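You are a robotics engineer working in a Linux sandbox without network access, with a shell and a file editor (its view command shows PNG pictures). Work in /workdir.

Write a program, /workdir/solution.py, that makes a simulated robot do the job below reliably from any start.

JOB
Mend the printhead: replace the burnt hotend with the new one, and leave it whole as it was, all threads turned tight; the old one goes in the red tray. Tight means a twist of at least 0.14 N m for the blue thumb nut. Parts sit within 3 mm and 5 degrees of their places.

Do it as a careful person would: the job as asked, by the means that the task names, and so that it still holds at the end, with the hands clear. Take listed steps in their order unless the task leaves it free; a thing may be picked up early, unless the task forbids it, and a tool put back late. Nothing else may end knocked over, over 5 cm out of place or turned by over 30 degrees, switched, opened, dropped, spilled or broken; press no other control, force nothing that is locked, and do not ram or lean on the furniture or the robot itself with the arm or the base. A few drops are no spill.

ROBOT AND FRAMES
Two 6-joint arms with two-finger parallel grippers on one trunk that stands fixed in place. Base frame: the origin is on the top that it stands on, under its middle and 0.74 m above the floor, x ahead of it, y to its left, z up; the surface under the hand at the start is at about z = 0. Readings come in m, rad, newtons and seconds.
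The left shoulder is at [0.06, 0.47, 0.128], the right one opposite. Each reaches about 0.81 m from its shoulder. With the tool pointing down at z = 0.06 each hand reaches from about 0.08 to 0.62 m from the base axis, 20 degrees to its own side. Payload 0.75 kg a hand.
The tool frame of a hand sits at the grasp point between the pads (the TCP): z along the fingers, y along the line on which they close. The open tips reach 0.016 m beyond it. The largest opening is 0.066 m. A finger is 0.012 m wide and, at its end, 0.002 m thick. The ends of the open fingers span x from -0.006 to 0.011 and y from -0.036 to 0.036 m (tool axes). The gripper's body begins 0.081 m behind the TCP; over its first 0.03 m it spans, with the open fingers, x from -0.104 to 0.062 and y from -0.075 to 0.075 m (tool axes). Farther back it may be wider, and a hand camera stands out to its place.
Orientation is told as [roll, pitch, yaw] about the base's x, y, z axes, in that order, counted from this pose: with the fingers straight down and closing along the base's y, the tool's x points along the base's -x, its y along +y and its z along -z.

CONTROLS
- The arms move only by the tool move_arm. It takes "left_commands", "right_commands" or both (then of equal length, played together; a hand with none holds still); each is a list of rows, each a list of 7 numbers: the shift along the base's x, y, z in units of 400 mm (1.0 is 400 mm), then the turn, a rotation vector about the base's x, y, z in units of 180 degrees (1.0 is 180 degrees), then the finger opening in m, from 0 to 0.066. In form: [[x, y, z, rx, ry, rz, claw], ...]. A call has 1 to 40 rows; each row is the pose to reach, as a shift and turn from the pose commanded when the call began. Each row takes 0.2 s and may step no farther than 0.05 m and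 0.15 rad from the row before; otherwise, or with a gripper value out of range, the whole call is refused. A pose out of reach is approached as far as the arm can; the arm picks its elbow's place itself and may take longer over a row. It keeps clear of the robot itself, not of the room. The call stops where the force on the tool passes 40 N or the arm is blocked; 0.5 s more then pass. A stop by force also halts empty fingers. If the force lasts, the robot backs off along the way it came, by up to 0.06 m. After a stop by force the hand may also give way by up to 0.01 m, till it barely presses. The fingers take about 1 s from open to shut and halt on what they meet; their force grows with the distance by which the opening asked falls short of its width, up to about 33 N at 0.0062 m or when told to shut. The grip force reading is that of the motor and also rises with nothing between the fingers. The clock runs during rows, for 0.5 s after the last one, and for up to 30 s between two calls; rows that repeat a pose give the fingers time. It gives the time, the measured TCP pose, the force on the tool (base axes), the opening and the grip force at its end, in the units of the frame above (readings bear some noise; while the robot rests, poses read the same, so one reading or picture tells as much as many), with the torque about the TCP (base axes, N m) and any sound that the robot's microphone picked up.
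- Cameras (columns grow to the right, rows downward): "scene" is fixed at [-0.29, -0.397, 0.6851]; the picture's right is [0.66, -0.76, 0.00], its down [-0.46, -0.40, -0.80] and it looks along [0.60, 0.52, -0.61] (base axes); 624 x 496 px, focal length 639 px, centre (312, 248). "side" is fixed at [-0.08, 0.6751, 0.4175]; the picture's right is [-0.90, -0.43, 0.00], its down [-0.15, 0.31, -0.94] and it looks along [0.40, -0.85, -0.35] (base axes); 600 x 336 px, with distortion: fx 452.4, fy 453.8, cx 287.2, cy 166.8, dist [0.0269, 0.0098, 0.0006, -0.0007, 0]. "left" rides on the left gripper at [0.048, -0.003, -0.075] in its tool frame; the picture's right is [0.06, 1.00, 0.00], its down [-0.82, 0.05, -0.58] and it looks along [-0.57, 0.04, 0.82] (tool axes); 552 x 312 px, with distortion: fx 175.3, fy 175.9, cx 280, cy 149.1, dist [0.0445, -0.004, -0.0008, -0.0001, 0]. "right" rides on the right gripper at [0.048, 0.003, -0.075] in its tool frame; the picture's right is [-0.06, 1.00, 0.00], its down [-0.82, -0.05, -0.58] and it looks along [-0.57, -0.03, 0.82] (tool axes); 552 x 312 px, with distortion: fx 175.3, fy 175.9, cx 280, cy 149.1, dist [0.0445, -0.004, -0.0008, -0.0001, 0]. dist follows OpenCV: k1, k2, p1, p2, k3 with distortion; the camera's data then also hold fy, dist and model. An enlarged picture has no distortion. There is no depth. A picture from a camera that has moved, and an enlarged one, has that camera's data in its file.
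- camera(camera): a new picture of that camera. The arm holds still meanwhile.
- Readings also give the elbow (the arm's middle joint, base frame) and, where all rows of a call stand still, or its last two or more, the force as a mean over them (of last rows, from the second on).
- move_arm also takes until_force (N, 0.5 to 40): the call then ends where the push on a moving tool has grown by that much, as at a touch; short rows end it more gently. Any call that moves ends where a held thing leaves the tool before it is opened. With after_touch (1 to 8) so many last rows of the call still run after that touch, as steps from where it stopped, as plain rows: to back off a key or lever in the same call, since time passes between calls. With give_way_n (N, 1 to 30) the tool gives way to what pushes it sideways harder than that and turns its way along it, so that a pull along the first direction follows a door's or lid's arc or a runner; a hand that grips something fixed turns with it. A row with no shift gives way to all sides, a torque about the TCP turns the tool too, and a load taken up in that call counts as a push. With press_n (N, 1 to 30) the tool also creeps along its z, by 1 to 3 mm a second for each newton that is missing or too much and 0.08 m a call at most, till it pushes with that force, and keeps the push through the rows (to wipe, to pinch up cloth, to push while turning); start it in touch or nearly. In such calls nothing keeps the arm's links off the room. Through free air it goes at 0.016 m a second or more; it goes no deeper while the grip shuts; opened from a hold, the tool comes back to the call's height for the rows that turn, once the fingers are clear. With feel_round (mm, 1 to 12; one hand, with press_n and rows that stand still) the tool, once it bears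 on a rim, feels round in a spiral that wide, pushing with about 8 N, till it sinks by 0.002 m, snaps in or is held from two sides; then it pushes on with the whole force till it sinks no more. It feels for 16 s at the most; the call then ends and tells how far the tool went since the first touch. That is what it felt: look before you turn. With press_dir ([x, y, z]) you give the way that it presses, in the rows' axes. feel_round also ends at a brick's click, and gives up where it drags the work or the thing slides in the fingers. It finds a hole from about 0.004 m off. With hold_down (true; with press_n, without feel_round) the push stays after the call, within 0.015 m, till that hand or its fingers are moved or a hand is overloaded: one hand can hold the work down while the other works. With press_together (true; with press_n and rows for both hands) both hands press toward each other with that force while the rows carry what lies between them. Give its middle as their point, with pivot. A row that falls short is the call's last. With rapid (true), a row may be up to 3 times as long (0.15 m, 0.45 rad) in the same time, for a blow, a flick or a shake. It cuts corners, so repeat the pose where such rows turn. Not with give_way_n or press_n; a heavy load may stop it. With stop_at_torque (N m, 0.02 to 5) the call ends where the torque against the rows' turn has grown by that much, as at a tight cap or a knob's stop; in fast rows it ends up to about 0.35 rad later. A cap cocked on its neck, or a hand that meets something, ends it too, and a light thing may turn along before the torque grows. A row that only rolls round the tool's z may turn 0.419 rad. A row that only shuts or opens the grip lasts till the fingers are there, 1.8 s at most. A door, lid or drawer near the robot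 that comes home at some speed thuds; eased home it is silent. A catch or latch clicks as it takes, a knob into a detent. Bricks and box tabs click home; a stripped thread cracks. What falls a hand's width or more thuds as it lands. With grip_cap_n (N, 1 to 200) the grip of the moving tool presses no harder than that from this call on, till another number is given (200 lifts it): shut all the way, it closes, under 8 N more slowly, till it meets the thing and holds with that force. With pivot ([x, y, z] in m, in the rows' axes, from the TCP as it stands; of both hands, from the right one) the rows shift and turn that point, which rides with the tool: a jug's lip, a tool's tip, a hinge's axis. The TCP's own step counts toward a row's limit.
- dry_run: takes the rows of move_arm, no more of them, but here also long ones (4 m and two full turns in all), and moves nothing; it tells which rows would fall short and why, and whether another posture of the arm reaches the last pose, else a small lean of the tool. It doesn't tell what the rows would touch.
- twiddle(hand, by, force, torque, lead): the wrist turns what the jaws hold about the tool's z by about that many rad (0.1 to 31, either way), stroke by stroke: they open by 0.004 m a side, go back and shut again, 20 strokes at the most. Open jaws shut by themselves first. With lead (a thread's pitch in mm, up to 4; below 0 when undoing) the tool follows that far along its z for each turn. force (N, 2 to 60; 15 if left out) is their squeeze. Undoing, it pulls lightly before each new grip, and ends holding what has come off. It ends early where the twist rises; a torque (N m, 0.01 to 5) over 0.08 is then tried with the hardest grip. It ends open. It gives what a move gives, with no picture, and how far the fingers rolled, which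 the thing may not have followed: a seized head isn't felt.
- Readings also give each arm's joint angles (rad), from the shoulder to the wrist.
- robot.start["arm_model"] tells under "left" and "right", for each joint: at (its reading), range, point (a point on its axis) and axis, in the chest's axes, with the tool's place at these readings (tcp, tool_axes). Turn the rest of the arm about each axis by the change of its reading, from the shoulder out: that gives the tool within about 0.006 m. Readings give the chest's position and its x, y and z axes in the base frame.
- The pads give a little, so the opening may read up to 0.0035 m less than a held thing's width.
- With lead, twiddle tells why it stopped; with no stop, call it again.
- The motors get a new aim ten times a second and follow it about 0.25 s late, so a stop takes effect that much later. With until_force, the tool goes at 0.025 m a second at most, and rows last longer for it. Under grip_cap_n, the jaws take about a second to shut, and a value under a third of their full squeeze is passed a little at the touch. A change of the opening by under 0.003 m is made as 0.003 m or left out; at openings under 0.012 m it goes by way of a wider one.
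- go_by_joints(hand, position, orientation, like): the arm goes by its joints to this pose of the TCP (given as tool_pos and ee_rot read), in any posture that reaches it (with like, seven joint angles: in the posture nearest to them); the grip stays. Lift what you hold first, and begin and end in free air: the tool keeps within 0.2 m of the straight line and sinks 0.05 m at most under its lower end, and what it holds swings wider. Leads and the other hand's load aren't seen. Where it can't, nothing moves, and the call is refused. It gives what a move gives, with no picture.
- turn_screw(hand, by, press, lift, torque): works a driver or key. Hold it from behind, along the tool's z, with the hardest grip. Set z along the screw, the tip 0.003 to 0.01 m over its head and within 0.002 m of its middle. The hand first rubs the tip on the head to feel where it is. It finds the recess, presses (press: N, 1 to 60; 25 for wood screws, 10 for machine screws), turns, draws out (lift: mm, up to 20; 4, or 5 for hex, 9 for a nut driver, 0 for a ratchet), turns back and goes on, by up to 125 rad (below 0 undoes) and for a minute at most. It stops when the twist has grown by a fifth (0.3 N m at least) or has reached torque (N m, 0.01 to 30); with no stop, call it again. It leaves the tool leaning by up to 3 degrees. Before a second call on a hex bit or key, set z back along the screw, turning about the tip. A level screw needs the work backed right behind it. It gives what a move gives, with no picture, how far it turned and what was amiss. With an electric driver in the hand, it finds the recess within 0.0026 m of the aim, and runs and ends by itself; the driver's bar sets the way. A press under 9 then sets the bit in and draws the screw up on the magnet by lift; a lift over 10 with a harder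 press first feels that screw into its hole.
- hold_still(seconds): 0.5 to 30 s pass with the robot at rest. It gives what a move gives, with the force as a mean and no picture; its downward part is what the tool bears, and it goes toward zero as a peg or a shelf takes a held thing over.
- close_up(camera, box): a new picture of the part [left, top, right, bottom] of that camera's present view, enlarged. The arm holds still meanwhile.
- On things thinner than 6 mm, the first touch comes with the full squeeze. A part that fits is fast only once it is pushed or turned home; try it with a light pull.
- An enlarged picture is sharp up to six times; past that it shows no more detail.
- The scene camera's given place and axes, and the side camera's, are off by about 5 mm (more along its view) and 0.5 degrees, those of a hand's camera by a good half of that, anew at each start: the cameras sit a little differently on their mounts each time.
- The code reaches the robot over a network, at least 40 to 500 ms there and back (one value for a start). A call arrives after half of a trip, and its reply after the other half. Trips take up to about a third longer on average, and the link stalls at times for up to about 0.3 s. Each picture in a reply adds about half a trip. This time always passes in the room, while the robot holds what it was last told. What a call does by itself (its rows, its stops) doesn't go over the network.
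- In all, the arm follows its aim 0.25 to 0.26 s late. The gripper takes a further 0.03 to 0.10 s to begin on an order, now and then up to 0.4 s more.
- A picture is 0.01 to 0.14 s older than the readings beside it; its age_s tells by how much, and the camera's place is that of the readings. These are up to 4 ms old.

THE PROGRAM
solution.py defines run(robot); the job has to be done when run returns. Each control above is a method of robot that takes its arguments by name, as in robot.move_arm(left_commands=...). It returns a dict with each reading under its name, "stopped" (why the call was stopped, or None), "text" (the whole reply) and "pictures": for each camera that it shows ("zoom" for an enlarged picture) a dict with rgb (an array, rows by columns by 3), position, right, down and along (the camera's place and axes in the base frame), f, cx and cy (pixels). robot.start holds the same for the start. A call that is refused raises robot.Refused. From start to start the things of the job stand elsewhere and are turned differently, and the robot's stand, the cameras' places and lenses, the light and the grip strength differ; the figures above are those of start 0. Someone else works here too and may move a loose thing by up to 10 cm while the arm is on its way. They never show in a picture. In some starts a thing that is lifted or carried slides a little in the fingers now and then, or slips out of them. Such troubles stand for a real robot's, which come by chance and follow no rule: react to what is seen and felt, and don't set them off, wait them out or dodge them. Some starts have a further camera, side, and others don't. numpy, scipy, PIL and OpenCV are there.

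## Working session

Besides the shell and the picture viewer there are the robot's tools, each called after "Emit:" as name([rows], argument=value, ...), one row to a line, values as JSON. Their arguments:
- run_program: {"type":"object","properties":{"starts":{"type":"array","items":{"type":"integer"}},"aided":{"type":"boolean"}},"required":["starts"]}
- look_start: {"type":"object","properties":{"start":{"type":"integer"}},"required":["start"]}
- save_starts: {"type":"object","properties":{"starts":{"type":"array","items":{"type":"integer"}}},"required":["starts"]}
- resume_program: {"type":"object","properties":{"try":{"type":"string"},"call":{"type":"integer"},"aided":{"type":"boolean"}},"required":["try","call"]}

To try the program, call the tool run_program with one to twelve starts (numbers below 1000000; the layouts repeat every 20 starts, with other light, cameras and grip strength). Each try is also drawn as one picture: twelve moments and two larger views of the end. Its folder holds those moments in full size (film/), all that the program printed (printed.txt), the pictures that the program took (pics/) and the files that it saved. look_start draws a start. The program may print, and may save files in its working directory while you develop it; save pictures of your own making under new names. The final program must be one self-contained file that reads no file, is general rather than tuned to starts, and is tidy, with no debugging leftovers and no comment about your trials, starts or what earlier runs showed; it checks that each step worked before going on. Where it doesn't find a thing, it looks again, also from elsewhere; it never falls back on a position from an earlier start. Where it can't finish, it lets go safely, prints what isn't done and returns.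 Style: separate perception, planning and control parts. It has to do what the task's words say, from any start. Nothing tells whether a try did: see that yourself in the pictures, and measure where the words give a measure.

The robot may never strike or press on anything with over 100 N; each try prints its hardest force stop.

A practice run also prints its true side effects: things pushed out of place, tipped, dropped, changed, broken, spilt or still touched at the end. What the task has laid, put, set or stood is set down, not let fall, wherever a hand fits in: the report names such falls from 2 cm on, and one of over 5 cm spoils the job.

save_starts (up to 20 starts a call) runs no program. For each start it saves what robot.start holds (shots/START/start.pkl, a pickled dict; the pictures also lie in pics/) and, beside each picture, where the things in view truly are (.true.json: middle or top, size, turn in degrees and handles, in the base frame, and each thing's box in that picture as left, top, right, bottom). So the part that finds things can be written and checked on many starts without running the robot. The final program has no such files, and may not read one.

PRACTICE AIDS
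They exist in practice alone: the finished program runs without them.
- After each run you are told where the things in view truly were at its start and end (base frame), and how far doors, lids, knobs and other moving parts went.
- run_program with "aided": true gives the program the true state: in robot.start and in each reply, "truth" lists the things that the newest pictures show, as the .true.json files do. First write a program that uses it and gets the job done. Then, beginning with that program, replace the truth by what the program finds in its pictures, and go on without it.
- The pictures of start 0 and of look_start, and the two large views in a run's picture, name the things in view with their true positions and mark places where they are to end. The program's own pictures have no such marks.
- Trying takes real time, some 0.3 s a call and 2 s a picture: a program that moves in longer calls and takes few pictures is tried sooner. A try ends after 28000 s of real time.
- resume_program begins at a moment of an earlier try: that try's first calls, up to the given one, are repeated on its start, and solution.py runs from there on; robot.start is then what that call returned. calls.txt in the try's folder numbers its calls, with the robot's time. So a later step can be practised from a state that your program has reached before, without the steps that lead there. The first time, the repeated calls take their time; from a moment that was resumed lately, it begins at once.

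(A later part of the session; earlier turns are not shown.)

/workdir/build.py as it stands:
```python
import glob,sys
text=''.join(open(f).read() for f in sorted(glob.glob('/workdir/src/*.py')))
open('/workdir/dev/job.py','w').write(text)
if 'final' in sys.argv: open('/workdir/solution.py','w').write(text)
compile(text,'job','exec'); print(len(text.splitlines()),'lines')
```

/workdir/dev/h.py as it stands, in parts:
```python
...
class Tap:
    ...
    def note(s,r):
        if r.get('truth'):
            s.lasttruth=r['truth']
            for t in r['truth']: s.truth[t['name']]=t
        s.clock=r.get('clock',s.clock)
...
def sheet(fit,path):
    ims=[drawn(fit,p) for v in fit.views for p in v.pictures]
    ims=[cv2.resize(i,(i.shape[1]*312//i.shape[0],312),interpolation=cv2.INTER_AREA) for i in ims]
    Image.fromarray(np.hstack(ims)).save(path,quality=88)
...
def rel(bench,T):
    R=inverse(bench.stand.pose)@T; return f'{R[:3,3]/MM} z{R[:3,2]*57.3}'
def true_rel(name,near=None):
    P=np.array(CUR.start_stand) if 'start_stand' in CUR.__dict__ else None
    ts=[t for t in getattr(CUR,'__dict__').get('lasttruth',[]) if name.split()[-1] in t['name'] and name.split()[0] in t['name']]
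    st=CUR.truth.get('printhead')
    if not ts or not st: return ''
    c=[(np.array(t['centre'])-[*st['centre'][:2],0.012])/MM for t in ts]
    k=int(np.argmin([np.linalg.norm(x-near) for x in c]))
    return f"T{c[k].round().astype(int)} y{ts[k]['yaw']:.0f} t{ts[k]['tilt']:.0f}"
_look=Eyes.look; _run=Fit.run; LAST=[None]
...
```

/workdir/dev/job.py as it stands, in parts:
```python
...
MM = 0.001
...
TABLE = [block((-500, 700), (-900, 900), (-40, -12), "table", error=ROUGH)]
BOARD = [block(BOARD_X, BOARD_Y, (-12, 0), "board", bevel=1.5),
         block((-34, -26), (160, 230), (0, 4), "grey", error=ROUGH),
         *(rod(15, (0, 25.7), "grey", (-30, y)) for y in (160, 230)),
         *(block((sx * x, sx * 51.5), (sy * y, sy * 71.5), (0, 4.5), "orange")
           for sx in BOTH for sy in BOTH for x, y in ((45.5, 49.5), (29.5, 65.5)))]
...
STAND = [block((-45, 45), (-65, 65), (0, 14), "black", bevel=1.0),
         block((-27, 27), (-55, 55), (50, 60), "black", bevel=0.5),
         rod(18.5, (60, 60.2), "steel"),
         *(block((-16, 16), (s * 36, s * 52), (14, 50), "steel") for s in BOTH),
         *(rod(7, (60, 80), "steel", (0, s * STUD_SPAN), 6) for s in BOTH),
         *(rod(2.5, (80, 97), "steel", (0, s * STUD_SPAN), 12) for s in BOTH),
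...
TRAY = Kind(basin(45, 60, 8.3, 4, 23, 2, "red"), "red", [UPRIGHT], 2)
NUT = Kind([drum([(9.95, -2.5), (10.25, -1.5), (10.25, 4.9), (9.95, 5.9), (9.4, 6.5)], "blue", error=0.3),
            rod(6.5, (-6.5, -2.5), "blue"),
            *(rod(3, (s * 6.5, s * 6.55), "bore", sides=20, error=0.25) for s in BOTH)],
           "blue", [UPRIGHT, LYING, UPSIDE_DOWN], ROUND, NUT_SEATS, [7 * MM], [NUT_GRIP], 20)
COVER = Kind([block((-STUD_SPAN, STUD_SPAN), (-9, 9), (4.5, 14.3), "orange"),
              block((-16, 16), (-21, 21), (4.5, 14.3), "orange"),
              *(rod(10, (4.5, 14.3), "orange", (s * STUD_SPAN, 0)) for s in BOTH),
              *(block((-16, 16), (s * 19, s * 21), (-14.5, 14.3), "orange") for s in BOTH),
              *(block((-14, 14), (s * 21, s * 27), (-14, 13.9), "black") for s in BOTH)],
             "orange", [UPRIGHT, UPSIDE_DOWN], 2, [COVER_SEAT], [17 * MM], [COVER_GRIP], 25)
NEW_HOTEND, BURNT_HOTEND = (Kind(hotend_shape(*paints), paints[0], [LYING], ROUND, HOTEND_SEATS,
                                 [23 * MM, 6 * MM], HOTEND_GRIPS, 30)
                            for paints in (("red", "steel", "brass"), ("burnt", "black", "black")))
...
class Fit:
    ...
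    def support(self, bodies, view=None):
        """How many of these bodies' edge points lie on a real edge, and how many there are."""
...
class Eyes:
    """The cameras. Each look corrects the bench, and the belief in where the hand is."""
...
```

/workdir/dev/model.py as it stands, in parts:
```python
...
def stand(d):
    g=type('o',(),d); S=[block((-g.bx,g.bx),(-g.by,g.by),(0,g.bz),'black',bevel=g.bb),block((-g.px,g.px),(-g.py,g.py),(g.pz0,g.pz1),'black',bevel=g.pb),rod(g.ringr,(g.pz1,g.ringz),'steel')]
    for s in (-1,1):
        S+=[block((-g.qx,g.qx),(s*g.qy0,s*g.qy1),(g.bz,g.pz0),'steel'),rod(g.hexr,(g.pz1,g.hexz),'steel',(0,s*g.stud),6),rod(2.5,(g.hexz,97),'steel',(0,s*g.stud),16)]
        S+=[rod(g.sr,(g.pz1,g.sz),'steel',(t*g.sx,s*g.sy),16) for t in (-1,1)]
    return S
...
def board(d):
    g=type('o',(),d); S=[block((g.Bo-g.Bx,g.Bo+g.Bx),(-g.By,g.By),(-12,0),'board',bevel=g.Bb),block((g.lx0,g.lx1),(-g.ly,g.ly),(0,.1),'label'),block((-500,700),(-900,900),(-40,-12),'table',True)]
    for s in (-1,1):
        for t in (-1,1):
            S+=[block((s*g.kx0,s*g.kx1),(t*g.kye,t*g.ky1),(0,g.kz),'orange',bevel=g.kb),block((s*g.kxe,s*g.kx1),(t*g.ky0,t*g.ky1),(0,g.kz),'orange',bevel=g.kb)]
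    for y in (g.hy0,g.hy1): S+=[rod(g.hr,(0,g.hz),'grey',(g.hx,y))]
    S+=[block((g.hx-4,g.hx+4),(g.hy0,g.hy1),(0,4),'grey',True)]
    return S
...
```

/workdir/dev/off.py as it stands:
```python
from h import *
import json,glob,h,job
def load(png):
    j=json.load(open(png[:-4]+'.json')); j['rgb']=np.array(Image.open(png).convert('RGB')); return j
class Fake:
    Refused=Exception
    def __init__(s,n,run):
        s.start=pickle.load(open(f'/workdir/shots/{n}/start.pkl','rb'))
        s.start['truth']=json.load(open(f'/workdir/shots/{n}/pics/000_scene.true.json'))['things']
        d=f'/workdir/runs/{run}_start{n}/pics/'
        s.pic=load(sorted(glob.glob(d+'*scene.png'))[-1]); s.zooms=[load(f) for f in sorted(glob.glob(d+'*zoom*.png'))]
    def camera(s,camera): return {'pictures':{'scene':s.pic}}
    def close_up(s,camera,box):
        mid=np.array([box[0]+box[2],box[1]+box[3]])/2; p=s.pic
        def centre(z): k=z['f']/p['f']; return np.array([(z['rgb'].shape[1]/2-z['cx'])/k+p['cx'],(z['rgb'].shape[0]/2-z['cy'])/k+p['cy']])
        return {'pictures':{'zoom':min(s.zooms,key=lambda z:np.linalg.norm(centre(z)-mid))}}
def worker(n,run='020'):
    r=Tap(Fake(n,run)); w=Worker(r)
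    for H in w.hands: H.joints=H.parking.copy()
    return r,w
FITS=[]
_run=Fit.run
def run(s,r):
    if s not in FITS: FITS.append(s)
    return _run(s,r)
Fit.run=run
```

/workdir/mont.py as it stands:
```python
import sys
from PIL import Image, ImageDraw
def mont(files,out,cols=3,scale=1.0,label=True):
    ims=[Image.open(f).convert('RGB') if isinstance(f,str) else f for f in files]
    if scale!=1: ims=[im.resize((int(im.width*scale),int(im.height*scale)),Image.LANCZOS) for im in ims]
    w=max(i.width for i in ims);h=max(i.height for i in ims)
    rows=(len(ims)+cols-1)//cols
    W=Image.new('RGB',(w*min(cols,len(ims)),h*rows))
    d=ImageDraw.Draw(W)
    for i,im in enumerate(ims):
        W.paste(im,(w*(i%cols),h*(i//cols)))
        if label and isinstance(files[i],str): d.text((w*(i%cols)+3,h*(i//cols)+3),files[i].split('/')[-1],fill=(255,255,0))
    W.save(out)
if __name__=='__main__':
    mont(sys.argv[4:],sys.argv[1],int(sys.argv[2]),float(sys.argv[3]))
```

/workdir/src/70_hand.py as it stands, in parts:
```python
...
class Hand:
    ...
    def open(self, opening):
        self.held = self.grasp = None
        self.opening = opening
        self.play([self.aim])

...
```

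```bash
cd /workdir; cat src/60* src/70*
```

```text
# ======================================================================================
# Planning: which hand takes a part how, where it goes, and the way there
# ======================================================================================

Stance = namedtuple("Stance", "cost frame")
Transfer = namedtuple("Transfer", "cost hand tool opening width", defaults=[None] * 4)

CRUISING_HEIGHT = 0.135
GREATEST_LEAN = 70 * DEG
FLATTEST_VIEW = 86 * DEG
JOINT_MARGINS = np.array([0.05, 0.15, 0.15, 0.15, 0.15, 0.15])
PITCHES = np.arange(-180, 180, 5) * DEG
YAWS = np.arange(0, 360, 30) * DEG

# Ways for open fingers to come round a part: a cost, the room that each leaves, and the angle
# by which they turn the part as they close. Only a round part on its side is taken askew.
Approach = namedtuple("Approach", "cost room skew")
JAW_ROOM = 7 * MM
APPROACHES = [Approach(0, JAW_ROOM, 0), Approach(1, 4 * MM, 0),
              *(Approach(skew / 15, JAW_ROOM + 0.3 * skew * MM, s * skew * DEG) for skew in (15, 30, 45) for s in BOTH)]


def opening_for(width, room=JAW_ROOM):
    return min(width + 2 * room, FULL_OPENING)


class Planner:
    """A place is a pair: what it costs, and a pose of the part."""

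    def __init__(self, bench, hands, scene_eye):
        self.bench, self.hands, self.scene_eye = bench, hands, scene_eye

    @staticmethod
    def _awkwardness(hand, tool, grace=0):
        """The cost of a lean and of a flat view from the hand's camera."""
        lean, view = np.arccos(np.clip([-tool[2, 2], -tool[2, :3] @ hand.mount[:3, 2]], -1, 1))
        if max(lean - GREATEST_LEAN, view - FLATTEST_VIEW) > grace * 10 * DEG:
            return np.inf
        return (lean / (45 * DEG)) ** 2 + 0.5 * (view / (45 * DEG)) ** 2

    @staticmethod
    def strain(hand, tool, grace=0):
        """The cost of a posture near the arm's limits, from the tool's pose up to the way out."""
        chain, cost = hand.chain, 0.0
        for rise in (0, max(CRUISING_HEIGHT + 0.04 - tool[2, 3], 0.05)):
            joints = chain.posture(shifted(tool, Z * rise))
            if joints is None:
                return np.inf
            points = chain.lay_out(joints)[1]
            stretch = np.linalg.norm(points[4] - points[1]) / chain.span
            margin = (chain.margins(joints - hand.offsets) / JOINT_MARGINS).min()
            if stretch > 0.975 + 0.008 * grace or margin < 1 - 0.4 * grace or joints[4] < 0.35 - 0.07 * grace:
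                return np.inf
            cost += (max(stretch - 0.8, 0) / 0.15) ** 2 + max(0.8 - joints[4], 0) + 0.2 * max(3 - margin, 0)
            cost += 0.02 * abs(joints[5])
        return cost

    def room(self, hand, joints, openings, ignored):
        """How much more room the arm has than it needs."""
        fingers, gripper, forearm, _ = hand.shape(joints, openings)
        things = [body for body in self.bench.bodies if body not in ignored]
        robot = [self.bench.trunk, *hand.partner.shape(hand.partner.parking)]
        return min(gap([fingers], things) - 1.5 * MM, gap([gripper, forearm], things) - 8 * MM,
                   gap([fingers, gripper, forearm], robot) - 22 * MM)

    def _hindrance(self, hand, part, frame, tool, openings, grace):
        """The cost of a tight spot, and of an arm that hides the part from the scene camera."""
        joints = hand.chain.posture(tool)
        room = self.room(hand, joints, openings, [part])
        if room < -3 * MM * grace:
            return np.inf
        rays = part.at(frame).skin[::8] - self.scene_eye
        ranges = np.linalg.norm(rays, axis=1)
        hidden = cast(hand.shape(joints, openings[:1]), self.scene_eye, rays / ranges[:, None])[0] < ranges
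        return 0.5 * max(1 - room / (8 * MM), 0) + max(-room / MM, 0) + 0.8 * hidden.mean()

    def stance(self, hand, part, hold, openings, places, ceiling=np.inf, grace=0):
        """The best of the places for a hand that holds the part so and moves between the openings.

        With a grace of 1, it may go a little nearer to all limits than a plan may.
        """
        options = []
        for bias, place in places:
            for frame in part.alike(place):
                tool = frame @ inverse(hold)
                options.append((bias + self._awkwardness(hand, tool, grace), frame, tool))
        best = Stance(ceiling, None)
        for cost, frame, tool in sorted(options, key=lambda option: option[0]):
            if cost >= best.cost:
                break
            cost += self.strain(hand, tool, grace)
            if cost < best.cost:
                cost += self._hindrance(hand, part, frame, tool, openings, grace)
                best = min(best, Stance(cost, frame), key=lambda stance: stance.cost)
        return best if best.frame is not None else Stance(np.inf, None)

    def place_for_load(self, hand, places):
        """The best pose among the places for what a hand holds, or None."""
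        return self.stance(hand, hand.held, hand.grasp, (hand.width, opening_for(hand.width)), places, grace=1).frame

    def transfer(self, part, origin, places, pitches=PITCHES, approaches=APPROACHES, puts=None):
        """The best way to take a part at origin so that it can be put at one of the places.

        puts keeps the costs of putting, for further calls with the same places.
        """
        puts, options = {} if puts is None else puts, []
        ends = [[(bias, frame) for bias, place in end for frame in part.alike(place)[:2]] for end in ([(0, origin)], places)]
        for hand, pitch, (rank, grip) in itertools.product(self.hands, pitches, enumerate(part.kind.grips)):
            unhold = inverse(hold_at(grip, pitch))
            take, put = (min((bias + self._awkwardness(hand, frame @ unhold) for bias, frame in end), default=np.inf)
                         for end in ends)
            options += [(take + put + rank + approach.cost, rank + approach.cost, (hand, pitch, grip), approach)
                        for approach in approaches if part.lies_round(origin) or not approach.skew]
        best = Transfer(np.inf)
        for floor, bias, way, approach in sorted(options, key=lambda option: option[0]):
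            if floor >= best.cost:
                break
            hand, pitch, grip = way
            hold, shut, opening = hold_at(grip, pitch), grip.width - 2 * MM, opening_for(grip.width, approach.room)
            start = turned_about(origin, carry(origin, Z * grip.height), Z * approach.skew)
            take = self.stance(hand, part, hold, (shut, opening), [(bias, start)], best.cost - puts.get(way, 0))
            if take.frame is not None:
                if way not in puts:
                    puts[way] = self.stance(hand, part, hold, (shut, opening_for(grip.width)), places).cost
                if take.cost + puts[way] < best.cost:
                    best = Transfer(take.cost + puts[way], hand, take.frame @ inverse(hold), opening, grip.width)
        return best

    def free_places(self, part, rotations, most=4):
        """Places on the board for a part: clear of all else, in sight, and near the printhead."""
        board = self.bench.board
        others = [body for body in self.bench.bodies if body not in (part, board, self.bench.table)]
        blocking = [*others, Body("holder", BOARD[1:], board.pose)]
        inset = part.radius / MM + 15
        places = []
        for x, y in itertools.product(np.arange(BOARD_X[0] + inset, BOARD_X[1] - inset, 12),
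                                      np.arange(BOARD_Y[0] + inset, BOARD_Y[1] - inset, 12)):
            ground = carry(board.pose, np.array([x, y, 0]) * MM)
            sight = ground - self.scene_eye
            cost = np.linalg.norm((ground - part.position)[:2]) / 0.15
            cost += cast(others, self.scene_eye, unit(sight)[None])[0][0] < np.linalg.norm(sight)
            if self.bench.new in self.bench.loose and part is not self.bench.new:
                cost += max(1 - np.linalg.norm(ground - self.bench.new.position) / 0.15, 0) * 2
            places.append((cost, ground))
        chosen, grounds = [], []
        for cost, ground in sorted(places, key=lambda place: place[0]):
            if all(np.linalg.norm(ground - other) > 0.04 for other in grounds):
                frames = [part.resting(board.pose[:3, :3] @ rotation, ground) for rotation in rotations]
                free = [(cost, frame) for frame in frames if gap([part.at(frame)], blocking) > 0.022]
                chosen, grounds = chosen + free, grounds + [ground] * bool(free)
            if len(grounds) == most:
                break
        return chosen

    def tray_places(self, part):
        floor = self.bench.tray.position + Z * TRAY_FLOOR
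        return [(0, part.resting(turn(Z * yaw) @ LYING, floor)) for yaw in YAWS]

    def stopovers(self, part, rest, goals):
        """Free places for a part that lies in the given way, dearer the worse it goes on to a goal."""
        places = self.free_places(part, [turn(Z * yaw) @ rest for yaw in (YAWS[::3] if rest is UPRIGHT else YAWS)], 3)
        puts = {}
        return [(cost + min(2 * self.transfer(part, frame, goals, PITCHES, APPROACHES[:1], puts).cost, 30), frame)
                for cost, frame in places]

    def lookouts(self, hand):
        """Poses from which the hand's camera looks straight down on its half of the bench."""
        poses = []
        for x, side_ways in ((0.28, 0.10), (0.22, 0.33), (0.36, 0.30)):
            tools = [pose(X * x + hand.outward * side_ways + Z * 0.24,
                          turn(Z * yaw) @ swing(FINGERS_DOWN @ hand.mount[:3, 2], -Z) @ FINGERS_DOWN) for yaw in YAWS]
            cost, tool = min(((self.strain(hand, tool), tool) for tool in tools), key=lambda option: option[0])
            poses += [tool] * int(cost < np.inf and self._passes(hand, hand.chain.posture(tool)))
        return poses

    def route(self, hand, target):
        """The joints' way to a pose: straight up, across above all things, and straight down."""
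        start = hand.joints + hand.offsets
        for height, vias in itertools.product(CRUISING_HEIGHT + np.array([0, 0.04]), ([], [hand.home])):
            up, over = (shifted(tool, Z * max(height - hand.bottom(tool), 0)) for tool in (hand.tool, target))
            rise, above = hand.chain.line(start, up), hand.chain.posture(over)
            if rise is None or above is None:
                continue
            across = [joints for a, b in zip([rise[-1], *vias], [*vias, above]) for joints in hand.chain.sweep(a, b)]
            descent = hand.chain.line(above, target)
            if descent is not None and all(self._passes(hand, joints) for joints in across[::2]):
                return [*rise, *across, *descent]
        raise Trouble("there is no free way for the arm")

    def _passes(self, hand, joints):
        tool = hand.chain.forward(joints)
        return hand.bottom(tool) > CRUISING_HEIGHT - 0.012 and self.room(hand, joints, (hand.width,), []) > 0


# ======================================================================================
# Control, part 1: one arm
# ======================================================================================

class Hand:
    """One arm with its gripper. Poses given to it and by it are the true ones.

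    A joint sags below its aim, and sticks until the aim leads it by a dead band; the sag is
    learnt from each free move. Its reading is off by an offset that each look measures anew.
    """

    DEAD_BAND = np.array([4.5, 9.5, 5, 1, 1, 3]) * 1e-3
    SCATTER = np.array([1.5, 3, 3.5, 2.5, 3, 3]) * 1e-3

    def __init__(self, robot, side):
        self.robot, self.side, self.partner = robot, side, None
        self.chain = Chain(robot.start, side)
        self.offsets, self.seen_at = np.zeros(6), None
        self.sag = np.array([0, 15, 9, 0, 0, 0]) * 1e-3
        self.held = self.grasp = None
        self.opening = FULL_OPENING
        self.read(robot.start)
        self.aim, self.aim_known = self.joints.copy(), False
        self.mount, self.calibrated = inverse(self.tool) @ Picture(robot.start["pictures"][side]).read_pose, False
        self.roll_sign = -np.sign(self.chain.axes[5] @ self.chain.tool[:3, 2])
        self.outward = Y * np.sign(self.chain.points[0, 1])
        self.parking, self.home = (self.chain.posture(pose(X * 0.22 + self.outward * side_ways + Z * 0.25, FINGERS_DOWN))
                                   for side_ways in (0.40, 0.15))

    def read(self, reply):
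        side = self.side
        angles = np.array(reply[f"{side}_joint angles"])[Chain.MOVING]
        tool, jacobian = self.chain.jacobian(angles)
        self.joints = angles + np.linalg.pinv(jacobian[:3]) @ (reply[f"{side}_tool_pos"] - tool[:3, 3])
        self.width = reply[f"{side}_width"]
        self.force = np.array(reply[f"{side}_wrist_force"])
        self.torque = np.array(reply[f"{side}_torque"])
        self.reply = reply
        if self.held:
            self.held.pose = self.tool @ self.grasp

    @property
    def tool(self):
        return self.chain.forward(self.joints + self.offsets)

    @property
    def load(self):
        return [self.held] if self.held else []

    def shape(self, joints=None, openings=()):
        """Fingers, gripper, forearm and upper arm, as they are now unless told otherwise."""
        tool, points, _ = self.chain.lay_out(self.joints + self.offsets if joints is None else joints)
        fingers = finger_shape(*np.round(openings or [self.width], 4))
        return [Body("fingers", fingers, tool), Body("gripper", GRIPPER, tool),
                *(Body("arm", ARM_LINK, pose(points[a], swing(Z, points[b] - points[a]))) for a, b in ((4, 2), (2, 1)))]

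    def bottom(self, tool):
        """The height of the lowest point of the hand and its load at that pose."""
        motion = tool @ inverse(self.tool)
        return min(body.at(motion @ body.pose).bottom for body in (*self.shape()[:2], *self.load))

    def doubt(self):
        """How far off the believed pose may be, in mm and degrees."""
        if self.seen_at is None:
            return 12, 3
        moved = np.linalg.norm((self.joints - self.seen_at)[:5])
        return min(1 + 8 * moved, 12), min(0.4 + 2 * moved, 3)

    def correct(self, tool, load_seen):
        """Takes in where a look found the tool, and what it holds."""
        self.offsets = self.chain.solve(tool, self.joints + self.offsets) - self.joints
        self.seen_at = self.joints.copy()
        if self.held:
            self.grasp = squared(inverse(tool) @ self.held.pose) if load_seen else self.grasp
            self.held.pose = tool @ self.grasp

    def take(self, part):
        """Notes that the fingers have closed on a part, and so have brought it to their middle."""
        grasp = squared(inverse(self.tool) @ part.pose)
        self.held, self.grasp = part, shifted(grasp, -Y * grasp[1, 3])
        part.pose = self.tool @ self.grasp

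    def play(self, aims, **options):
        """Runs through the aims; raises Trouble if the arm ends early."""
        for first in range(0, len(aims), 40):
            start = self.chain.forward(self.aim)
            steps = [step_between(start, self.chain.forward(aim)) for aim in aims[first:first + 40]]
            rows = [[*map(float, step[:3] / 0.4), *map(float, step[3:] / np.pi), float(self.opening)] for step in steps]
            reply = self.robot.move_arm(**{f"{self.side}_commands": rows}, **options)
            self.read(reply)
            self.partner.read(reply)
            self.aim = np.array(aims[first:first + 40][-1])
            if reply["stopped"] or any("out of reach" in key for key in reply):
                for hand in (self, self.partner) if reply["stopped"] else (self,):
                    hand.aim, hand.aim_known = hand.joints.copy(), False
                raise Trouble(f"the arm stopped: {reply['stopped'] or 'out of reach'}")

    def jump(self, target):
        """Goes through free air by the joints, which also makes the aim known exactly."""
        aim = self.chain.solve(target, self.joints + self.offsets) - self.offsets - self.sag
        command = self.chain.forward(aim)
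        angles = Rotation.from_matrix(command[:3, :3] @ FINGERS_DOWN).as_euler("xyz")
        self.read(self.robot.go_by_joints(hand=self.side, position=command[:3, 3].tolist(), orientation=angles.tolist(),
                                          like=np.insert(aim, 2, 0).tolist()))
        self.aim, self.aim_known = aim, True

    def follow(self, path, free=True):
        """Leads the joints along a path. A free move is one in which the hand touches nothing."""
        path = np.array([self.joints + self.offsets, *path]) - self.offsets
        ways = np.clip(np.diff(path, axis=0) / 0.0005, -1, 1)
        self.play(path - self.sag + self.DEAD_BAND * np.r_[ways[:1], ways])
        if free and self.aim_known:
            crept = np.abs(self.joints - path[0]) > 0.003
            way = np.where(np.abs(ways[-1]) == 1, ways[-1], np.sign(self.joints - path[0]) * crept)
            self.sag += 0.7 * np.abs(way) * (self.joints - self.aim + self.DEAD_BAND * way - self.sag)

    def move(self, *targets, stride=0.02, free=True):
        """Goes through the targets in straight lines."""
        path = [self.joints + self.offsets]
        for target in targets:
            line = self.chain.line(path[-1], target, stride)
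            if line is None:
                raise Trouble("a pose is out of reach")
            path += line
        self.follow(path[1:], free)

    def steer(self, target, tolerance, tries=8):
        """Closes in on a near target, moving only those joints that are likely to help."""
        for _ in range(tries):
            tool, jacobian = self.chain.jacobian(self.joints + self.offsets)
            error, effect = step_between(tool, target) / tolerance, jacobian / tolerance[:, None]
            if np.abs(error).max() < 1:
                return
            options = []
            for chosen in map(np.array, itertools.product((0, 1), repeat=6)):
                used = effect * chosen
                change = np.linalg.solve(used.T @ used + np.eye(6) / 0.02 ** 2, used.T @ error)
                cost = np.sum((effect @ change - error) ** 2) + np.sum((used * self.SCATTER) ** 2) / 2
                options.append((cost if chosen.any() else np.inf, change))
            self.follow([self.joints + self.offsets + min(options, key=lambda option: option[0])[1]])

    @property
    def roll(self):
        """The last joint's aim, counted anticlockwise as seen from behind the tool."""
        return self.aim[5] * self.roll_sign

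    def roll_to(self, angle, stride=0.4, **options):
        """Turns the tool about the middle of its pads, with the three light joints of the wrist."""
        tool, jacobian = self.chain.jacobian(self.aim)
        sway = np.linalg.pinv(tool[:3, :2].T @ jacobian[:3, 3:5])
        aims = []
        for roll in np.linspace(self.roll, angle, int(abs(angle - self.roll) / stride) + 2)[1:]:
            back = PAD_MIDDLE * (X - turn(Z * (self.roll - roll)) @ X)
            aims.append(np.r_[self.aim[:3], self.aim[3:5] + sway @ back[:2], roll * self.roll_sign])
        self.play(aims, **options)

    def open(self, opening):
        self.held = self.grasp = None
        self.opening = opening
        self.play([self.aim])

    def shut(self, force):
        self.opening = 0.0
        self.play([self.aim], grip_cap_n=force)
```

```bash
cd /workdir; cat src/80*; cat dev/h.py; cat dev/ed.py; cat dev/lg.sh
```

```text
# ======================================================================================
# Control, part 2: handling parts
# ======================================================================================

FINE = slack(0.6, 0.8, 1.3)
COARSE = slack(1.5, 1.5, 1.5)
FULL_ROLL = 2.95
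SEATED = 1.5 * MM


class Worker:
    """Picks and puts, with a look before and after each contact."""

    def __init__(self, robot):
        self.hands = left, right = Hand(robot, "left"), Hand(robot, "right")
        left.partner, right.partner = right, left
        self.eyes = Eyes(robot, self.hands)
        self.bench = self.planner = None

    def get_ready(self):
        for hand in self.hands:
            hand.jump(hand.chain.forward(hand.parking))
        self.bench = self.eyes.survey()
        self.planner = Planner(self.bench, self.hands, self.eyes.scene_camera[:3, 3])

    def holder(self, part):
        return next((hand for hand in self.hands if hand.held is part), None)

    # ---- knowing where things are

    def park(self, hand):
        parking = hand.chain.forward(hand.parking)
        if np.linalg.norm((hand.tool - parking)[:3, 3]) > 0.04:
            hand.follow(self.planner.route(hand, parking))
        if not hand.aim_known:
            hand.jump(parking)

    def take_stock(self, built_in_too=False):
        """With both hands out of the way, makes sure where each part is."""
        bench = self.bench
        for hand in self.hands:
            self.park(hand)
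        for part in bench.loose + bench.built_in * built_in_too:
            if not self.eyes.still_there(part):
                bench.remove(part)
        for part in bench.parts:
            if part not in bench.bodies and not self.holder(part):
                self.seek(part)

    def seek(self, part):
        """Looks for a lost part with the scene camera, then from above with each hand's."""
        if part.kind.seats and self.eyes.find_seated(part):
            return
        if self.eyes.find(part, self.eyes.shoot(self.eyes.scene_view())):
            return
        for hand in self.hands:
            for lookout in self.planner.lookouts(hand) if not hand.held else ():
                self.travel(hand, lookout)
                self.eyes.look(hand)
                if self.eyes.find(part, self.eyes.shoot(self.eyes.hand_view(hand))):
                    return self.park(hand)
        raise Trouble(f"the {part.name} is not in sight")

    # ---- moving by sight

    def travel(self, hand, target):
        self.park(hand.partner)
        if not hand.calibrated:
            self.calibrate(hand)
        hand.follow(self.planner.route(hand, target))

    def calibrate(self, hand):
        """Learns the hand's camera and its joints' offsets from high over the board."""
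        opening, hand.opening = hand.opening, 0.045
        over = self.bench.stand.position + hand.outward * 0.13 + [0.03, 0, 0.16]
        hand.follow(self.planner.route(hand, pose(over, FINGERS_DOWN)))
        self.eyes.calibrate(hand)
        self.eyes.look(hand)
        hand.opening = opening

    def align(self, hand, target, looks=4):
        """Looks at the held part and steers in turn, till a look finds the hand at target()."""
        for _ in range(looks):
            self.eyes.look(hand, hand.held)
            if np.all(np.abs(step_between(hand.tool, target())) < 1.3 * FINE):
                return
            hand.steer(target(), FINE)

    # ---- taking

    def reach_for(self, hand, part, tool, opening):
        """Brings the open fingers round a part; tool is their pose for it as it is now believed."""
        planned, pads = part.pose, carry(tool, PADS)
        leeway = BUILT_IN if part in self.bench.built_in else LEANING

        def over(height):
            swivelled = turned_about(tool, pads, Z * step_between(planned, part.pose)[5])
            return shifted(swivelled, carry(part.pose @ inverse(planned), pads) - pads + Z * height)

        hand.opening = opening
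        self.travel(hand, over(0.045))
        self.eyes.look(hand, part, leeway)
        hand.move(over(0.035), over(0.005), stride=0.008)
        self.eyes.look(hand, part, leeway)
        hand.steer(over(0), COARSE)

    def grip(self, hand, part, width):
        opening = hand.opening
        hand.shut(part.kind.squeeze)
        if abs(hand.width - width + 1 * MM) > 2.5 * MM:
            hand.open(opening)
            raise Trouble(f"the fingers did not close on the {part.name}")

    def lift(self, hand, part):
        """Takes up a gripped part and sees how it sits in the fingers."""
        height = part.kind.entries[0] + 0.015 if part in self.bench.built_in else 0.02
        hand.take(part)
        self.bench.remove(part)
        hand.move(shifted(hand.tool, Z * height), stride=0.006, free=False)
        self.eyes.look(hand, part)

    def pick(self, part, places, pitches=PITCHES):
        """Takes a part up in a way that suits one of the places; tells the hand, if there is a way."""
        plan = self.planner.transfer(part, part.pose, places, pitches)
        if plan.hand:
            self.reach_for(plan.hand, part, plan.tool, plan.opening)
            self.grip(plan.hand, part, plan.width)
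            self.lift(plan.hand, part)
        return plan.hand

    def fetch(self, part, places, pitches=PITCHES):
        """Gets a part into a hand so that it can go to one of places(); lays it anew if need be."""
        for _ in range(5):
            hand = self.holder(part)
            if hand is None:
                self.take_stock()
                hand = self.pick(part, places(), pitches)
            if hand and self.planner.place_for_load(hand, places()) is not None:
                return hand
            self.lay_anew(part, places())
        raise Trouble(f"the {part.name} can't be taken in a way that suits")

    def lay_anew(self, part, goals):
        """Puts a part on the board in the handiest way that can be reached from how it is now."""
        for rest in part.kind.rests:
            places = self.planner.stopovers(part, rest, goals)
            hand = self.holder(part) or self.pick(part, places)
            if hand and self.planner.place_for_load(hand, places) is not None:
                return self.set_down(hand, self.bench.board, places)
        raise Trouble(f"neither hand can move the {part.name}")

    # ---- putting

    def bring_over(self, hand, base, places, height):
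        """Carries the held part to that height over the best of the places; tells the way down."""
        part = hand.held
        frame = self.planner.place_for_load(hand, places)
        if frame is None:
            raise Trouble(f"the {part.name} can't be put down as it is held")
        seat = inverse(base.pose) @ frame

        def aim(rise):
            return shifted(base.pose @ seat @ inverse(hand.grasp), Z * rise)

        def over(rise):
            twist = step_between(base.pose @ seat, part.pose)[5] if part.stands_round(frame) else 0
            return turned_about(aim(rise), (base.pose @ seat)[:3, 3], Z * twist)

        self.travel(hand, aim(height + 0.022))
        self.eyes.look(hand, part)
        hand.move(over(height + 0.012), over(height), stride=0.006)
        return over

    def release(self, hand, group, leeway):
        """Opens the fingers, takes them away upward and sees where the part is."""
        part = hand.held
        hand.open(opening_for(hand.width))
        group.append(part)
        hand.move(shifted(hand.tool, Z * 0.035), stride=0.008)
        self.eyes.look(hand, part, leeway)

    def set_down(self, hand, base, places):
        part = hand.held
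        over = self.bring_over(hand, base, places, 0.006)
        self.eyes.look(hand, part)
        hand.move(over(-0.002), stride=0.002, free=False)
        self.eyes.look(hand, part)
        self.release(hand, self.bench.loose, LEANING)

    def ease_past(self, hand, over, entry):
        """Lowers the held part through a height at which it may catch on a rim."""
        part = hand.held
        for _ in range(5):
            hand.move(over(entry + 3 * MM), stride=0.003)
            self.align(hand, lambda: over(entry + 3 * MM))
            hand.move(over(entry - 7 * MM), stride=0.002, free=False)
            self.eyes.look(hand, part)
            if self.bench.rise(part) < entry - 3 * MM:
                return
            hand.move(shifted(hand.tool, Z * 5 * MM), free=False)
        raise Trouble(f"the {part.name} catches on its way in")

    def build_in(self, part):
        def seats():
            return [(0, seat) for seat in self.bench.seats(part)]

        hand = self.fetch(part, seats)
        over = self.bring_over(hand, self.bench.stand, seats(), part.kind.entries[0] + 0.012)
        self.eyes.look(hand, part)
        for entry in part.kind.entries:
            self.ease_past(hand, over, entry)
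        hand.move(over(-3 * MM), stride=0.002, free=False)
        self.eyes.look(hand, part)
        if self.bench.rise(part) > SEATED:
            raise Trouble(f"the {part.name} does not go home")
        self.release(hand, self.bench.built_in, BUILT_IN)

    # ---- the thumb nuts

    def centre_on(self, hand, nut):
        """Sets the open fingers round a nut on its stud, whatever the wrist's roll."""
        self.eyes.look(hand, nut, BUILT_IN)
        tool = pose(nut.position, self.bench.stand.pose[:3, :3]) @ inverse(hold_at(NUT_GRIP, 0))
        hand.steer(turned_about(tool, nut.position, Z * step_between(tool, hand.tool)[5]), slack(1, 1, 1.3))

    def reach_for_nut(self, nut, roll):
        """Brings the better placed hand round a nut on its stud, with the wrist at that roll."""
        self.take_stock()
        frame = pose(nut.position, self.bench.stand.pose[:3, :3])
        hand, tool = self.planner.transfer(nut, frame, [(0, frame)], [0])[1:3]
        if hand is None:
            raise Trouble("neither hand reaches the thumb nut")
        twist = 0.9 * roll - hand.roll_sign * hand.chain.posture(tool)[5]
        self.reach_for(hand, nut, turned_about(tool, nut.position, Z * twist), opening_for(NUT_GRIP.width))
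        hand.roll_to(roll)
        return hand

    def unscrew(self, nut):
        """Turns a nut off its stud, stroke by stroke, and takes it up; tells the hand."""
        hand = self.reach_for_nut(nut, -FULL_ROLL)
        for _ in range(14):
            self.centre_on(hand, nut)
            height = self.bench.rise(nut)
            self.grip(hand, nut, NUT_GRIP.width)
            hand.roll_to(FULL_ROLL)
            if height > 5 * MM and self.comes_off(hand, nut):
                self.lift(hand, nut)
                return hand
            hand.open(opening_for(NUT_GRIP.width))
            hand.roll_to(-FULL_ROLL)
        raise Trouble("the thumb nut does not come off")

    def comes_off(self, hand, nut):
        """Pulls lightly at a gripped nut, and sees whether it follows."""
        self.eyes.look(hand, nut, BUILT_IN)
        before, start = self.bench.rise(nut), hand.tool
        hand.move(shifted(start, Z * 4 * MM), free=False)
        self.eyes.look(hand, nut, BUILT_IN)
        if self.bench.rise(nut) > before + 1.2 * MM:
            return True
        hand.move(start, free=False)
        return False
import sys,pickle,time,os,zlib; sys.path.insert(0,'/workdir/dev'); sys.path.insert(0,'/workdir')
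import job; from job import *
from PIL import Image
np.set_printoptions(precision=1,suppress=True,linewidth=170)
CUR=None
def current(): return CUR
class Tap:
    def __init__(s,robot,start=None,n=0):
        global CUR; CUR=s
        s.r=robot; s.start=start or robot.start; s.Refused=robot.Refused; s.log=[]; s.pics=[]; s.n=n; s.truth={}; s.clock=0; s.note(robot.start)
    def __reduce__(s): return (current,())
    def note(s,r):
        if r.get('truth'):
            s.lasttruth=r['truth']
            for t in r['truth']: s.truth[t['name']]=t
        s.clock=r.get('clock',s.clock)
    def __getattr__(s,n):
        f=getattr(s.r,n)
        def g(**k):
            s.n+=1; r=f(**k); s.note(r)
            s.pics=s.pics[-2:]+[{k:{**v,'rgb':cv2.imencode('.png',v['rgb'])[1]} for k,v in r['pictures'].items()}] if r.get('pictures') else s.pics
            if r.get('sound'): log('SOUND',r['sound'])
            s.log.append((s.n,n,k,{a:b for a,b in r.items() if a!='pictures'})); return r
        return g
    def save(s): pickle.dump(s.log,open('log.pkl','wb')); pickle.dump(s.start,open('start.pkl','wb'))
    def checkpoint(s,name,state):
        pickle.dump((s.start,s.n,pickle.dumps(state)),open(f'cp_{name}.pkl','wb')); log(f'[cp {name}]')
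def restore(robot,path):
    start,n,blob=pickle.load(open(path,'rb')); t=Tap(robot,start,n); return t,pickle.loads(blob)
def log(*a):
    with open('log.txt','a') as f: print(f'{CUR.n:4d} {CUR.clock:5.0f}',*a,file=f)
def drawn(fit,p,gamma=0.7):
    im=np.clip((p.rgb/255.)**gamma*255,0,255).astype(np.uint8)
    for o in fit.outlines:
        if o.picture is p:
            gaps,_=o.misfit(); uv,_=p.project(o.view.pose,o.points())
            for q,g,n in zip(uv,gaps,o.noise()): cv2.circle(im,(int(round(q[0])),int(round(q[1]))),1,(0,255,0) if abs(g)<2.5*n else (255,0,255),-1)
    return im
def sheet(fit,path):
    ims=[drawn(fit,p) for v in fit.views for p in v.pictures]
    ims=[cv2.resize(i,(i.shape[1]*312//i.shape[0],312),interpolation=cv2.INTER_AREA) for i in ims]
    Image.fromarray(np.hstack(ims)).save(path,quality=88)
def err(a,b):
    s=step_between(a,b); return f'{s[:3]/MM} {s[3:]/DEG}'
def rel(bench,T):
    R=inverse(bench.stand.pose)@T; return f'{R[:3,3]/MM} z{R[:3,2]*57.3}'
def true_rel(name,near=None):
    P=np.array(CUR.start_stand) if 'start_stand' in CUR.__dict__ else None
    ts=[t for t in getattr(CUR,'__dict__').get('lasttruth',[]) if name.split()[-1] in t['name'] and name.split()[0] in t['name']]
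    st=CUR.truth.get('printhead')
    if not ts or not st: return ''
    c=[(np.array(t['centre'])-[*st['centre'][:2],0.012])/MM for t in ts]
    k=int(np.argmin([np.linalg.norm(x-near) for x in c]))
    return f"T{c[k].round().astype(int)} y{ts[k]['yaw']:.0f} t{ts[k]['tilt']:.0f}"
_look=Eyes.look; _run=Fit.run; LAST=[None]
def frun(self,r):
    if len(self.bodies)>2: LAST[0]=self
    return _run(self,r)
Fit.run=frun
def look(self,hand,part=None,leeway=IN_HAND):
    before=hand.tool; t0=time.process_time(); LAST[0]=None; CUR.pics=[]
    for H in self.hands: H.reply={k:v for k,v in H.reply.items() if k not in ('pictures','arm_model')}
    blob=pickle.dumps((self.bench,self.hands,self.scene_camera,hand,part,leeway)) if 'runs' in os.getcwd() else None
    try: _look(self,hand,part,leeway)
    finally:
        if blob: os.makedirs('looks',exist_ok=True); pickle.dump((zlib.compress(blob),CUR.pics,CUR.lasttruth if 'lasttruth' in CUR.__dict__ else None),open(f'looks/{CUR.n:04d}.pkl','wb'))
        f=LAST[0]; b=self.bench; p=part
        if f:
            sheet(f,f'm{CUR.n:04d}.jpg')
            msg=f'look {hand.side[0]} bench {f.support([b.board,b.stand],f.views[0])} corr {np.linalg.norm((hand.tool-before)[:3,3])/MM:.1f}'
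            if p: msg+=f' | {p.name} {[f.support([p],v) for v in f.views]} at {rel(b,p.pose)} {true_rel(p.name,(p.position-b.stand.position)/MM)} tool {carry(inverse(hand.tool),p.position)/MM}'
            log(msg,f'w{hand.width/MM:.1f} cpu {time.process_time()-t0:.1f}')
Eyes.look=look
def traced(cls,name,show=lambda *a,**k:''):
    f=getattr(cls,name)
    def g(self,*a,**k):
        t0=time.process_time(); r=f(self,*a,**k); log(f'<{name}>',show(r,*a),f'cpu {time.process_time()-t0:.1f}'); return r
    setattr(cls,name,g)
def tool_text(T): return f'lean {angle_between(T[:3,2],-Z)/DEG:.0f} wrist az {np.degrees(np.arctan2(-T[1,2],-T[0,2])):.0f} cam {"up" if T[2,0]>0 else "down"}'
if 'runs' in os.getcwd():
    traced(Eyes,'find',lambda r,p,v:f'{p.name} {v.name} {r} {p.position/MM} {p.axis*57.3}')
    traced(Eyes,'find_seated',lambda r,p:f'{p.name} {r}')
    _st=Eyes.still_there
    def st(self,p):
        r=_st(self,p)
        if not r: log('<gone>',p.name)
        return r
    Eyes.still_there=st
    _pick=Worker.reach_for
    def rf(self,hand,part,tool,opening): log('<reach>',hand.side,part.name,tool_text(tool),f'open {opening/MM:.0f}'); return _pick(self,hand,part,tool,opening)
    Worker.reach_for=rf
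    _ti=Trouble.__init__
    def ti(self,*a): log('TROUBLE',*a); _ti(self,*a)
    Trouble.__init__=ti
def guarded(main):
    def run(robot):
        import traceback
        try: main(robot)
        except Exception: log(traceback.format_exc()); print(traceback.format_exc()[-300:])
        finally: CUR.save()
    return run
import os; os.chdir('/workdir')
import glob
def P(k): return glob.glob(f'/workdir/src/{k}*.py')[0] if k.isdigit() else k
def sub(k,a,b,n=1):
    path=P(k); s=open(path).read(); assert s.count(a)>=1,(path,a); open(path,'w').write(s.replace(a,b) if n==0 else s.replace(a,b,n))
def between(k,a,b,new):
    path=P(k); s=open(path).read(); i=s.index(a); j=s.index(b,i) if b else len(s); open(path,'w').write(s[:i]+new+s[j:])
#!/bin/bash
# lg.sh run from to : compact log
awk -v a=${2:-0} -v b=${3:-99999} '($1+0>=a && $1+0<=b && $1 ~ /^[0-9]+$/) || /^[A-Za-z.]*(Error|Trouble|Refused)/ || /line [0-9]+, in/' /workdir/runs/$1*/log.txt | sed -E 's/ +/ /g; s/\[ /[/g; s/ cpu [0-9.]+//; s/ ?57\.[0-9]\]/]/; s/look //; s/bench //; s/thumb //; s/, /\//g; s/File "[^"]*"//' | cut -c1-190
```

View /workdir/start0/pics/000_scene.png

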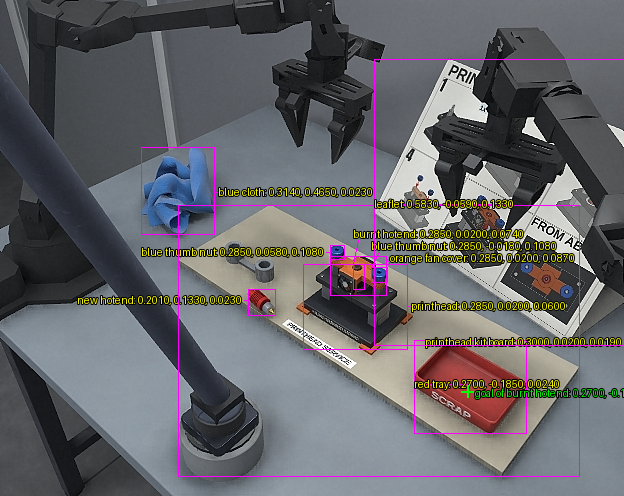

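```bash
cd /workdir; ls runs | tail -12; for d in runs/025*; do echo $d $(ls $d/looks 2>/dev/null | wc -l); done; cat dev/t17.py; cat dev/t13.py | head -40; du -sh runs; df -h /workdir | tail -1
```

```text
021_start2
021_start6
022_start19
022_start2
022_start6
023_start6
024_start0
024_start11
024_start2
024_start6
025_start0
025_start21
runs/025_start0 12
runs/025_start21 7
from t13 import *
import t13
def move(w,part,pl,pitches=PITCHES,tag=''):
    P,b=w.planner,w.bench; t=time.time(); T=P.transfer(part,part.pose,pl,pitches)
    if T.hand is None: return None
    H=T.hand; H.joints=H.parking.copy(); H.width=T.opening
    P.route(H,shifted(T.tool,Z*.045)); H.joints=H.chain.posture(T.tool); H.take(part); b.remove(part); H.width=T.width
    S=Stance(0,P.place_for_load(H,pl))
    if S.frame is None: H.held=None; return f'{tag} NOSTANCE'
    c=S.frame@inverse(H.grasp); P.route(H,shifted(c,Z*.03)); H.joints=H.parking.copy(); H.held=None; part.pose=S.frame; b.loose.append(part)
    f=lambda T: tool_text(T).replace('lean ','').replace(' wrist az ','@').replace(' cam ','').replace('down','d').replace('up','u')
    return f'{tag}{H.side[0]} {T.cost:.1f} {f(T.tool)}>{f(c)} o{T.opening/MM:.0f}/{T.width/MM:.0f} {time.time()-t:.0f}s'
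for n in map(int,sys.argv[1:]):
  for t13.YAW0 in (-90,90):
    w=bench(n); b,P=w.bench,w.planner; out=[]
    try:
        for nut in b.nuts: r=move(w,nut,P.free_places(nut,[UPRIGHT]),[0]); out+=[r] if r is None else []
        r=move(w,b.cover,P.free_places(b.cover,[UPRIGHT,turn(Z*90*DEG)]),tag='C:'); out+=[r]*(t13.YAW0<0 and (n%4==0 or r is None))
        r=move(w,b.burnt,P.tray_places(b.burnt),tag='B:'); out+=[r]*(t13.YAW0<0 and (n%4==0 or r is None))
        goal=[(0,s) for s in b.seats(b.new)]
        r=move(w,b.new,goal,tag='N:')
        if r is None:
            t=time.time(); pl=P.stopovers(b.new,LYING,goal); out.append(f'stop {time.time()-t:.0f}s'); out.append(move(w,b.new,pl,tag='S:')); r=move(w,b.new,goal,tag='N:')
        out.append(r)
    except Trouble as e: out.append(str(e))
    print(n,t13.YAW0,' | '.join(map(str,out)),flush=True)
from off import *
# planner check on all 20 layouts from the truth
def bench(n):
    r,w=worker(1); T=json.load(open(f'/workdir/shots/{n}/pics/000_scene.true.json'))['things']
    for c in ('side','left','right'):
        try: T+=json.load(open(f'/workdir/shots/{n}/pics/000_{c}.true.json'))['things']
        except Exception: pass
    d={t['name']:t for t in T}
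    b=w.bench=w.eyes.bench=Bench(pose([*d['printhead']['centre'][:2],0.012]))
    tray=[t for k,t in d.items() if 'tray' in k][0]
    b.tray.pose=pose([*tray['centre'][:2],0.012]); h=d['new hotend']
    b.new.pose=pose(h['centre'],turn(Z*(h['yaw']+YAW0)*DEG)@LYING); b.loose=[b.tray,b.new]
    cam=pickle.load(open(f'/workdir/shots/{n}/start.pkl','rb'))['pictures']['scene']['position']
    w.planner=Planner(b,w.hands,np.array(cam)); return w
YAW0=0
if __name__=='__main__':
  for n in (1,2,3,6,13,19):
    r,w=worker(n); b=w.bench=w.eyes.survey(); v=w.eyes.shoot(w.eyes.scene_view())
    ok=[w.eyes.find(p,v) for p in (b.tray,b.new)]
    t=[t for t in r.start['truth'] if t['name']=='new hotend'][0]
    print(n,ok,b.new.position/MM,np.degrees(np.arctan2(*b.new.axis[1::-1])).round(),t['centre'],t['yaw'])
1023M	runs
/dev/vda        252G  2.5G   79G   3% /
```

```bash
cd /workdir; cat > dev/replay.py <<'EOF'
"""replay.py [-o] looks/NNNN.pkl ... : re-run logged looks with the present code"""
import h; from h import *
class Fake:
    def __init__(s,start,pics):
        s.start=start; s.Refused=Exception
        s.q=[{k:{**v,'rgb':cv2.imdecode(v['rgb'],cv2.IMREAD_COLOR)} for k,v in p.items()} for p in pics]
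    def camera(s,**k): return {'pictures':s.q.pop(0)}
    close_up=camera
def refresh(b):
    b.board.solids,b.stand.solids,b.table.solids=BOARD,STAND,TABLE
    for p,k in zip(b.parts,(TRAY,COVER,NEW_HOTEND,BURNT_HOTEND,NUT,NUT)): p.kind,p.solids=k,k.solids
def load(path):
    blob,pics,truth=pickle.load(open(path,'rb')); start=pickle.load(open(os.path.dirname(path)+'/../start.pkl','rb'))
    t=Tap(Fake(start,pics)); t.lasttruth=truth; t.note({'truth':truth})
    b,hands,cam,hand,part,leeway=pickle.loads(zlib.decompress(blob)); refresh(b)
    e=Eyes(t,hands); e.bench,e.scene_camera=b,cam
    return e,hand,part,leeway
def replay(path,out=None):
    e,hand,part,leeway=load(path); b=e.bench; before=hand.tool; bad=''; t0=time.process_time()
    try: h._look(e,hand,part,leeway)
    except Trouble as x: bad=str(x)
    f=h.LAST[0]
    msg=f"{path.split('runs/')[-1].replace('/looks','')[:-4]} {f.support([b.board,b.stand],f.views[0])} corr {np.linalg.norm((hand.tool-before)[:3,3])/MM:.1f}"
    if part: msg+=f' | {part.name} {[f.support([part],v) for v in f.views]} {rel(b,part.pose)} {true_rel(part.name,(part.position-b.stand.position)/MM)}'
    if out: sheet(f,out)
    return ' '.join(msg.split()).replace('[ ','[')+f' {time.process_time()-t0:.1f}s '+bad,f
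if __name__=='__main__':
    a=sys.argv[1:]; o='-o' in a
    for p in a:
        if p!='-o': print(replay(p,f'/workdir/view/r{os.path.basename(p)[:4]}.jpg' if o else None)[0],flush=True)
EOF
python3 build.py; cd dev; python3 replay.py -o ../runs/025_start21/looks/*.pkl; python3 replay.py ../runs/025_start0/looks/*.pkl
```

```text
1665 lines
025_start21/0011 (127, 154) corr 8.8 0.3s 
025_start21/0015 (241, 262) corr 3.3 | thumb nut [(81, 119), (57, 81)] [0. -38.3 96.6] z[-0. 0. 57.3] T[0 -38 96] y-90 t0 0.8s 
025_start21/0019 (197, 215) corr 0.6 | thumb nut [(89, 134), (47, 82)] [0. -38.3 96.5] z[-0. 0.1 57.3] T[0 -38 96] y-90 t0 0.6s 
025_start21/0024 (181, 203) corr 0.4 | thumb nut [(86, 136), (42, 83)] [0. -38.3 96.6] z[-0. 0.2 57.3] T[0 -38 96] y-90 t0 0.6s 
025_start21/0027 (182, 201) corr 0.1 | thumb nut [(91, 134), (45, 83)] [0. -38.3 96.6] z[-0. 0.3 57.3] T[0 -38 96] y-90 t0 0.6s 
025_start21/0041 (146, 154) corr 0.2 | thumb nut [(54, 93), (27, 54)] [0.1 -38.2 96.6] z[-0.1 0.3 57.3] T[0 -38 96] y-90 t0 0.6s 
025_start21/0078 (208, 222) corr 0.2 | thumb nut [(29, 93), (1, 14)] [0.1 -38.2 96.6] z[-0.1 0.3 57.3] T[0 -38 96] y-104 t0 0.7s the thumb nut is not where it was expected
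025_start0/0011 (85, 110) corr 15.2 0.4s 
025_start0/0015 (244, 314) corr 3.2 | thumb nut [(81, 118), (63, 74)] [-0. -37.9 96.6] z[-0. -0.1 57.3] T[0 -38 96] y-90 t0 0.8s 
025_start0/0019 (244, 302) corr 0.4 | thumb nut [(79, 127), (65, 74)] [-0.1 -38.1 96.6] z[-0.1 -0.2 57.3] T[0 -38 96] y-90 t0 0.6s 
025_start0/0024 (215, 263) corr 0.2 | thumb nut [(72, 127), (53, 62)] [-0.1 -38.3 96.8] z[-0.1 -0.3 57.3] T[0 -38 96] y-90 t0 0.8s 
025_start0/0029 (222, 264) corr 0.5 | thumb nut [(71, 128), (54, 65)] [-0.2 -38.4 96.9] z[-0.2 -0.3 57.3] T[0 -38 96] y-90 t0 0.7s 
025_start0/0043 (187, 234) corr 0.3 | thumb nut [(38, 89), (29, 31)] [-0.2 -38.3 96.6] z[-0.3 -0.4 57.3] T[0 -38 96] y-90 t0 0.7s 
025_start0/0080 (202, 244) corr 0.5 | thumb nut [(47, 93), (33, 48)] [-0. -38.1 96.6] z[-0.3 -0.4 57.3] T[0 -38 96] y-106 t0 0.7s 
025_start0/0085 (247, 292) corr 0.4 | thumb nut [(70, 129), (65, 74)] [-0.1 -38.2 96.6] z[-0.4 -0.5 57.3] T[0 -38 96] y-106 t0 0.7s 
025_start0/0092 (208, 249) corr 0.6 | thumb nut [(38, 90), (33, 36)] [-0.2 -38.2 96.5] z[-0.5 -0.5 57.3] T[0 -38 96] y-106 t0 0.7s 
025_start0/0109 (225, 267) corr 0.4 | thumb nut [(69, 133), (59, 66)] [-0.1 -38.3 96.7] z[-0.5 -0.6 57.3] T[0 -38 96] y-108 t0 0.7s 
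025_start0/0113 (203, 247) corr 0.2 | thumb nut [(37, 89), (31, 36)] [-0.1 -38.2 96.5] z[-0.6 -0.6 57.3] T[0 -38 96] y-108 t0 0.7s 
025_start0/0144 (221, 264) corr 0.3 | thumb nut [(69, 129), (54, 61)] [-0.1 -38.3 96.7] z[-0.7 -0.7 57.3] T[0 -38 96] y-106 t0 0.7s 
```

```bash
cd /workdir; python3 mont.py view/a.png 1 1 view/r0078.jpg view/r0027.jpg
```

```text
(no output)
```

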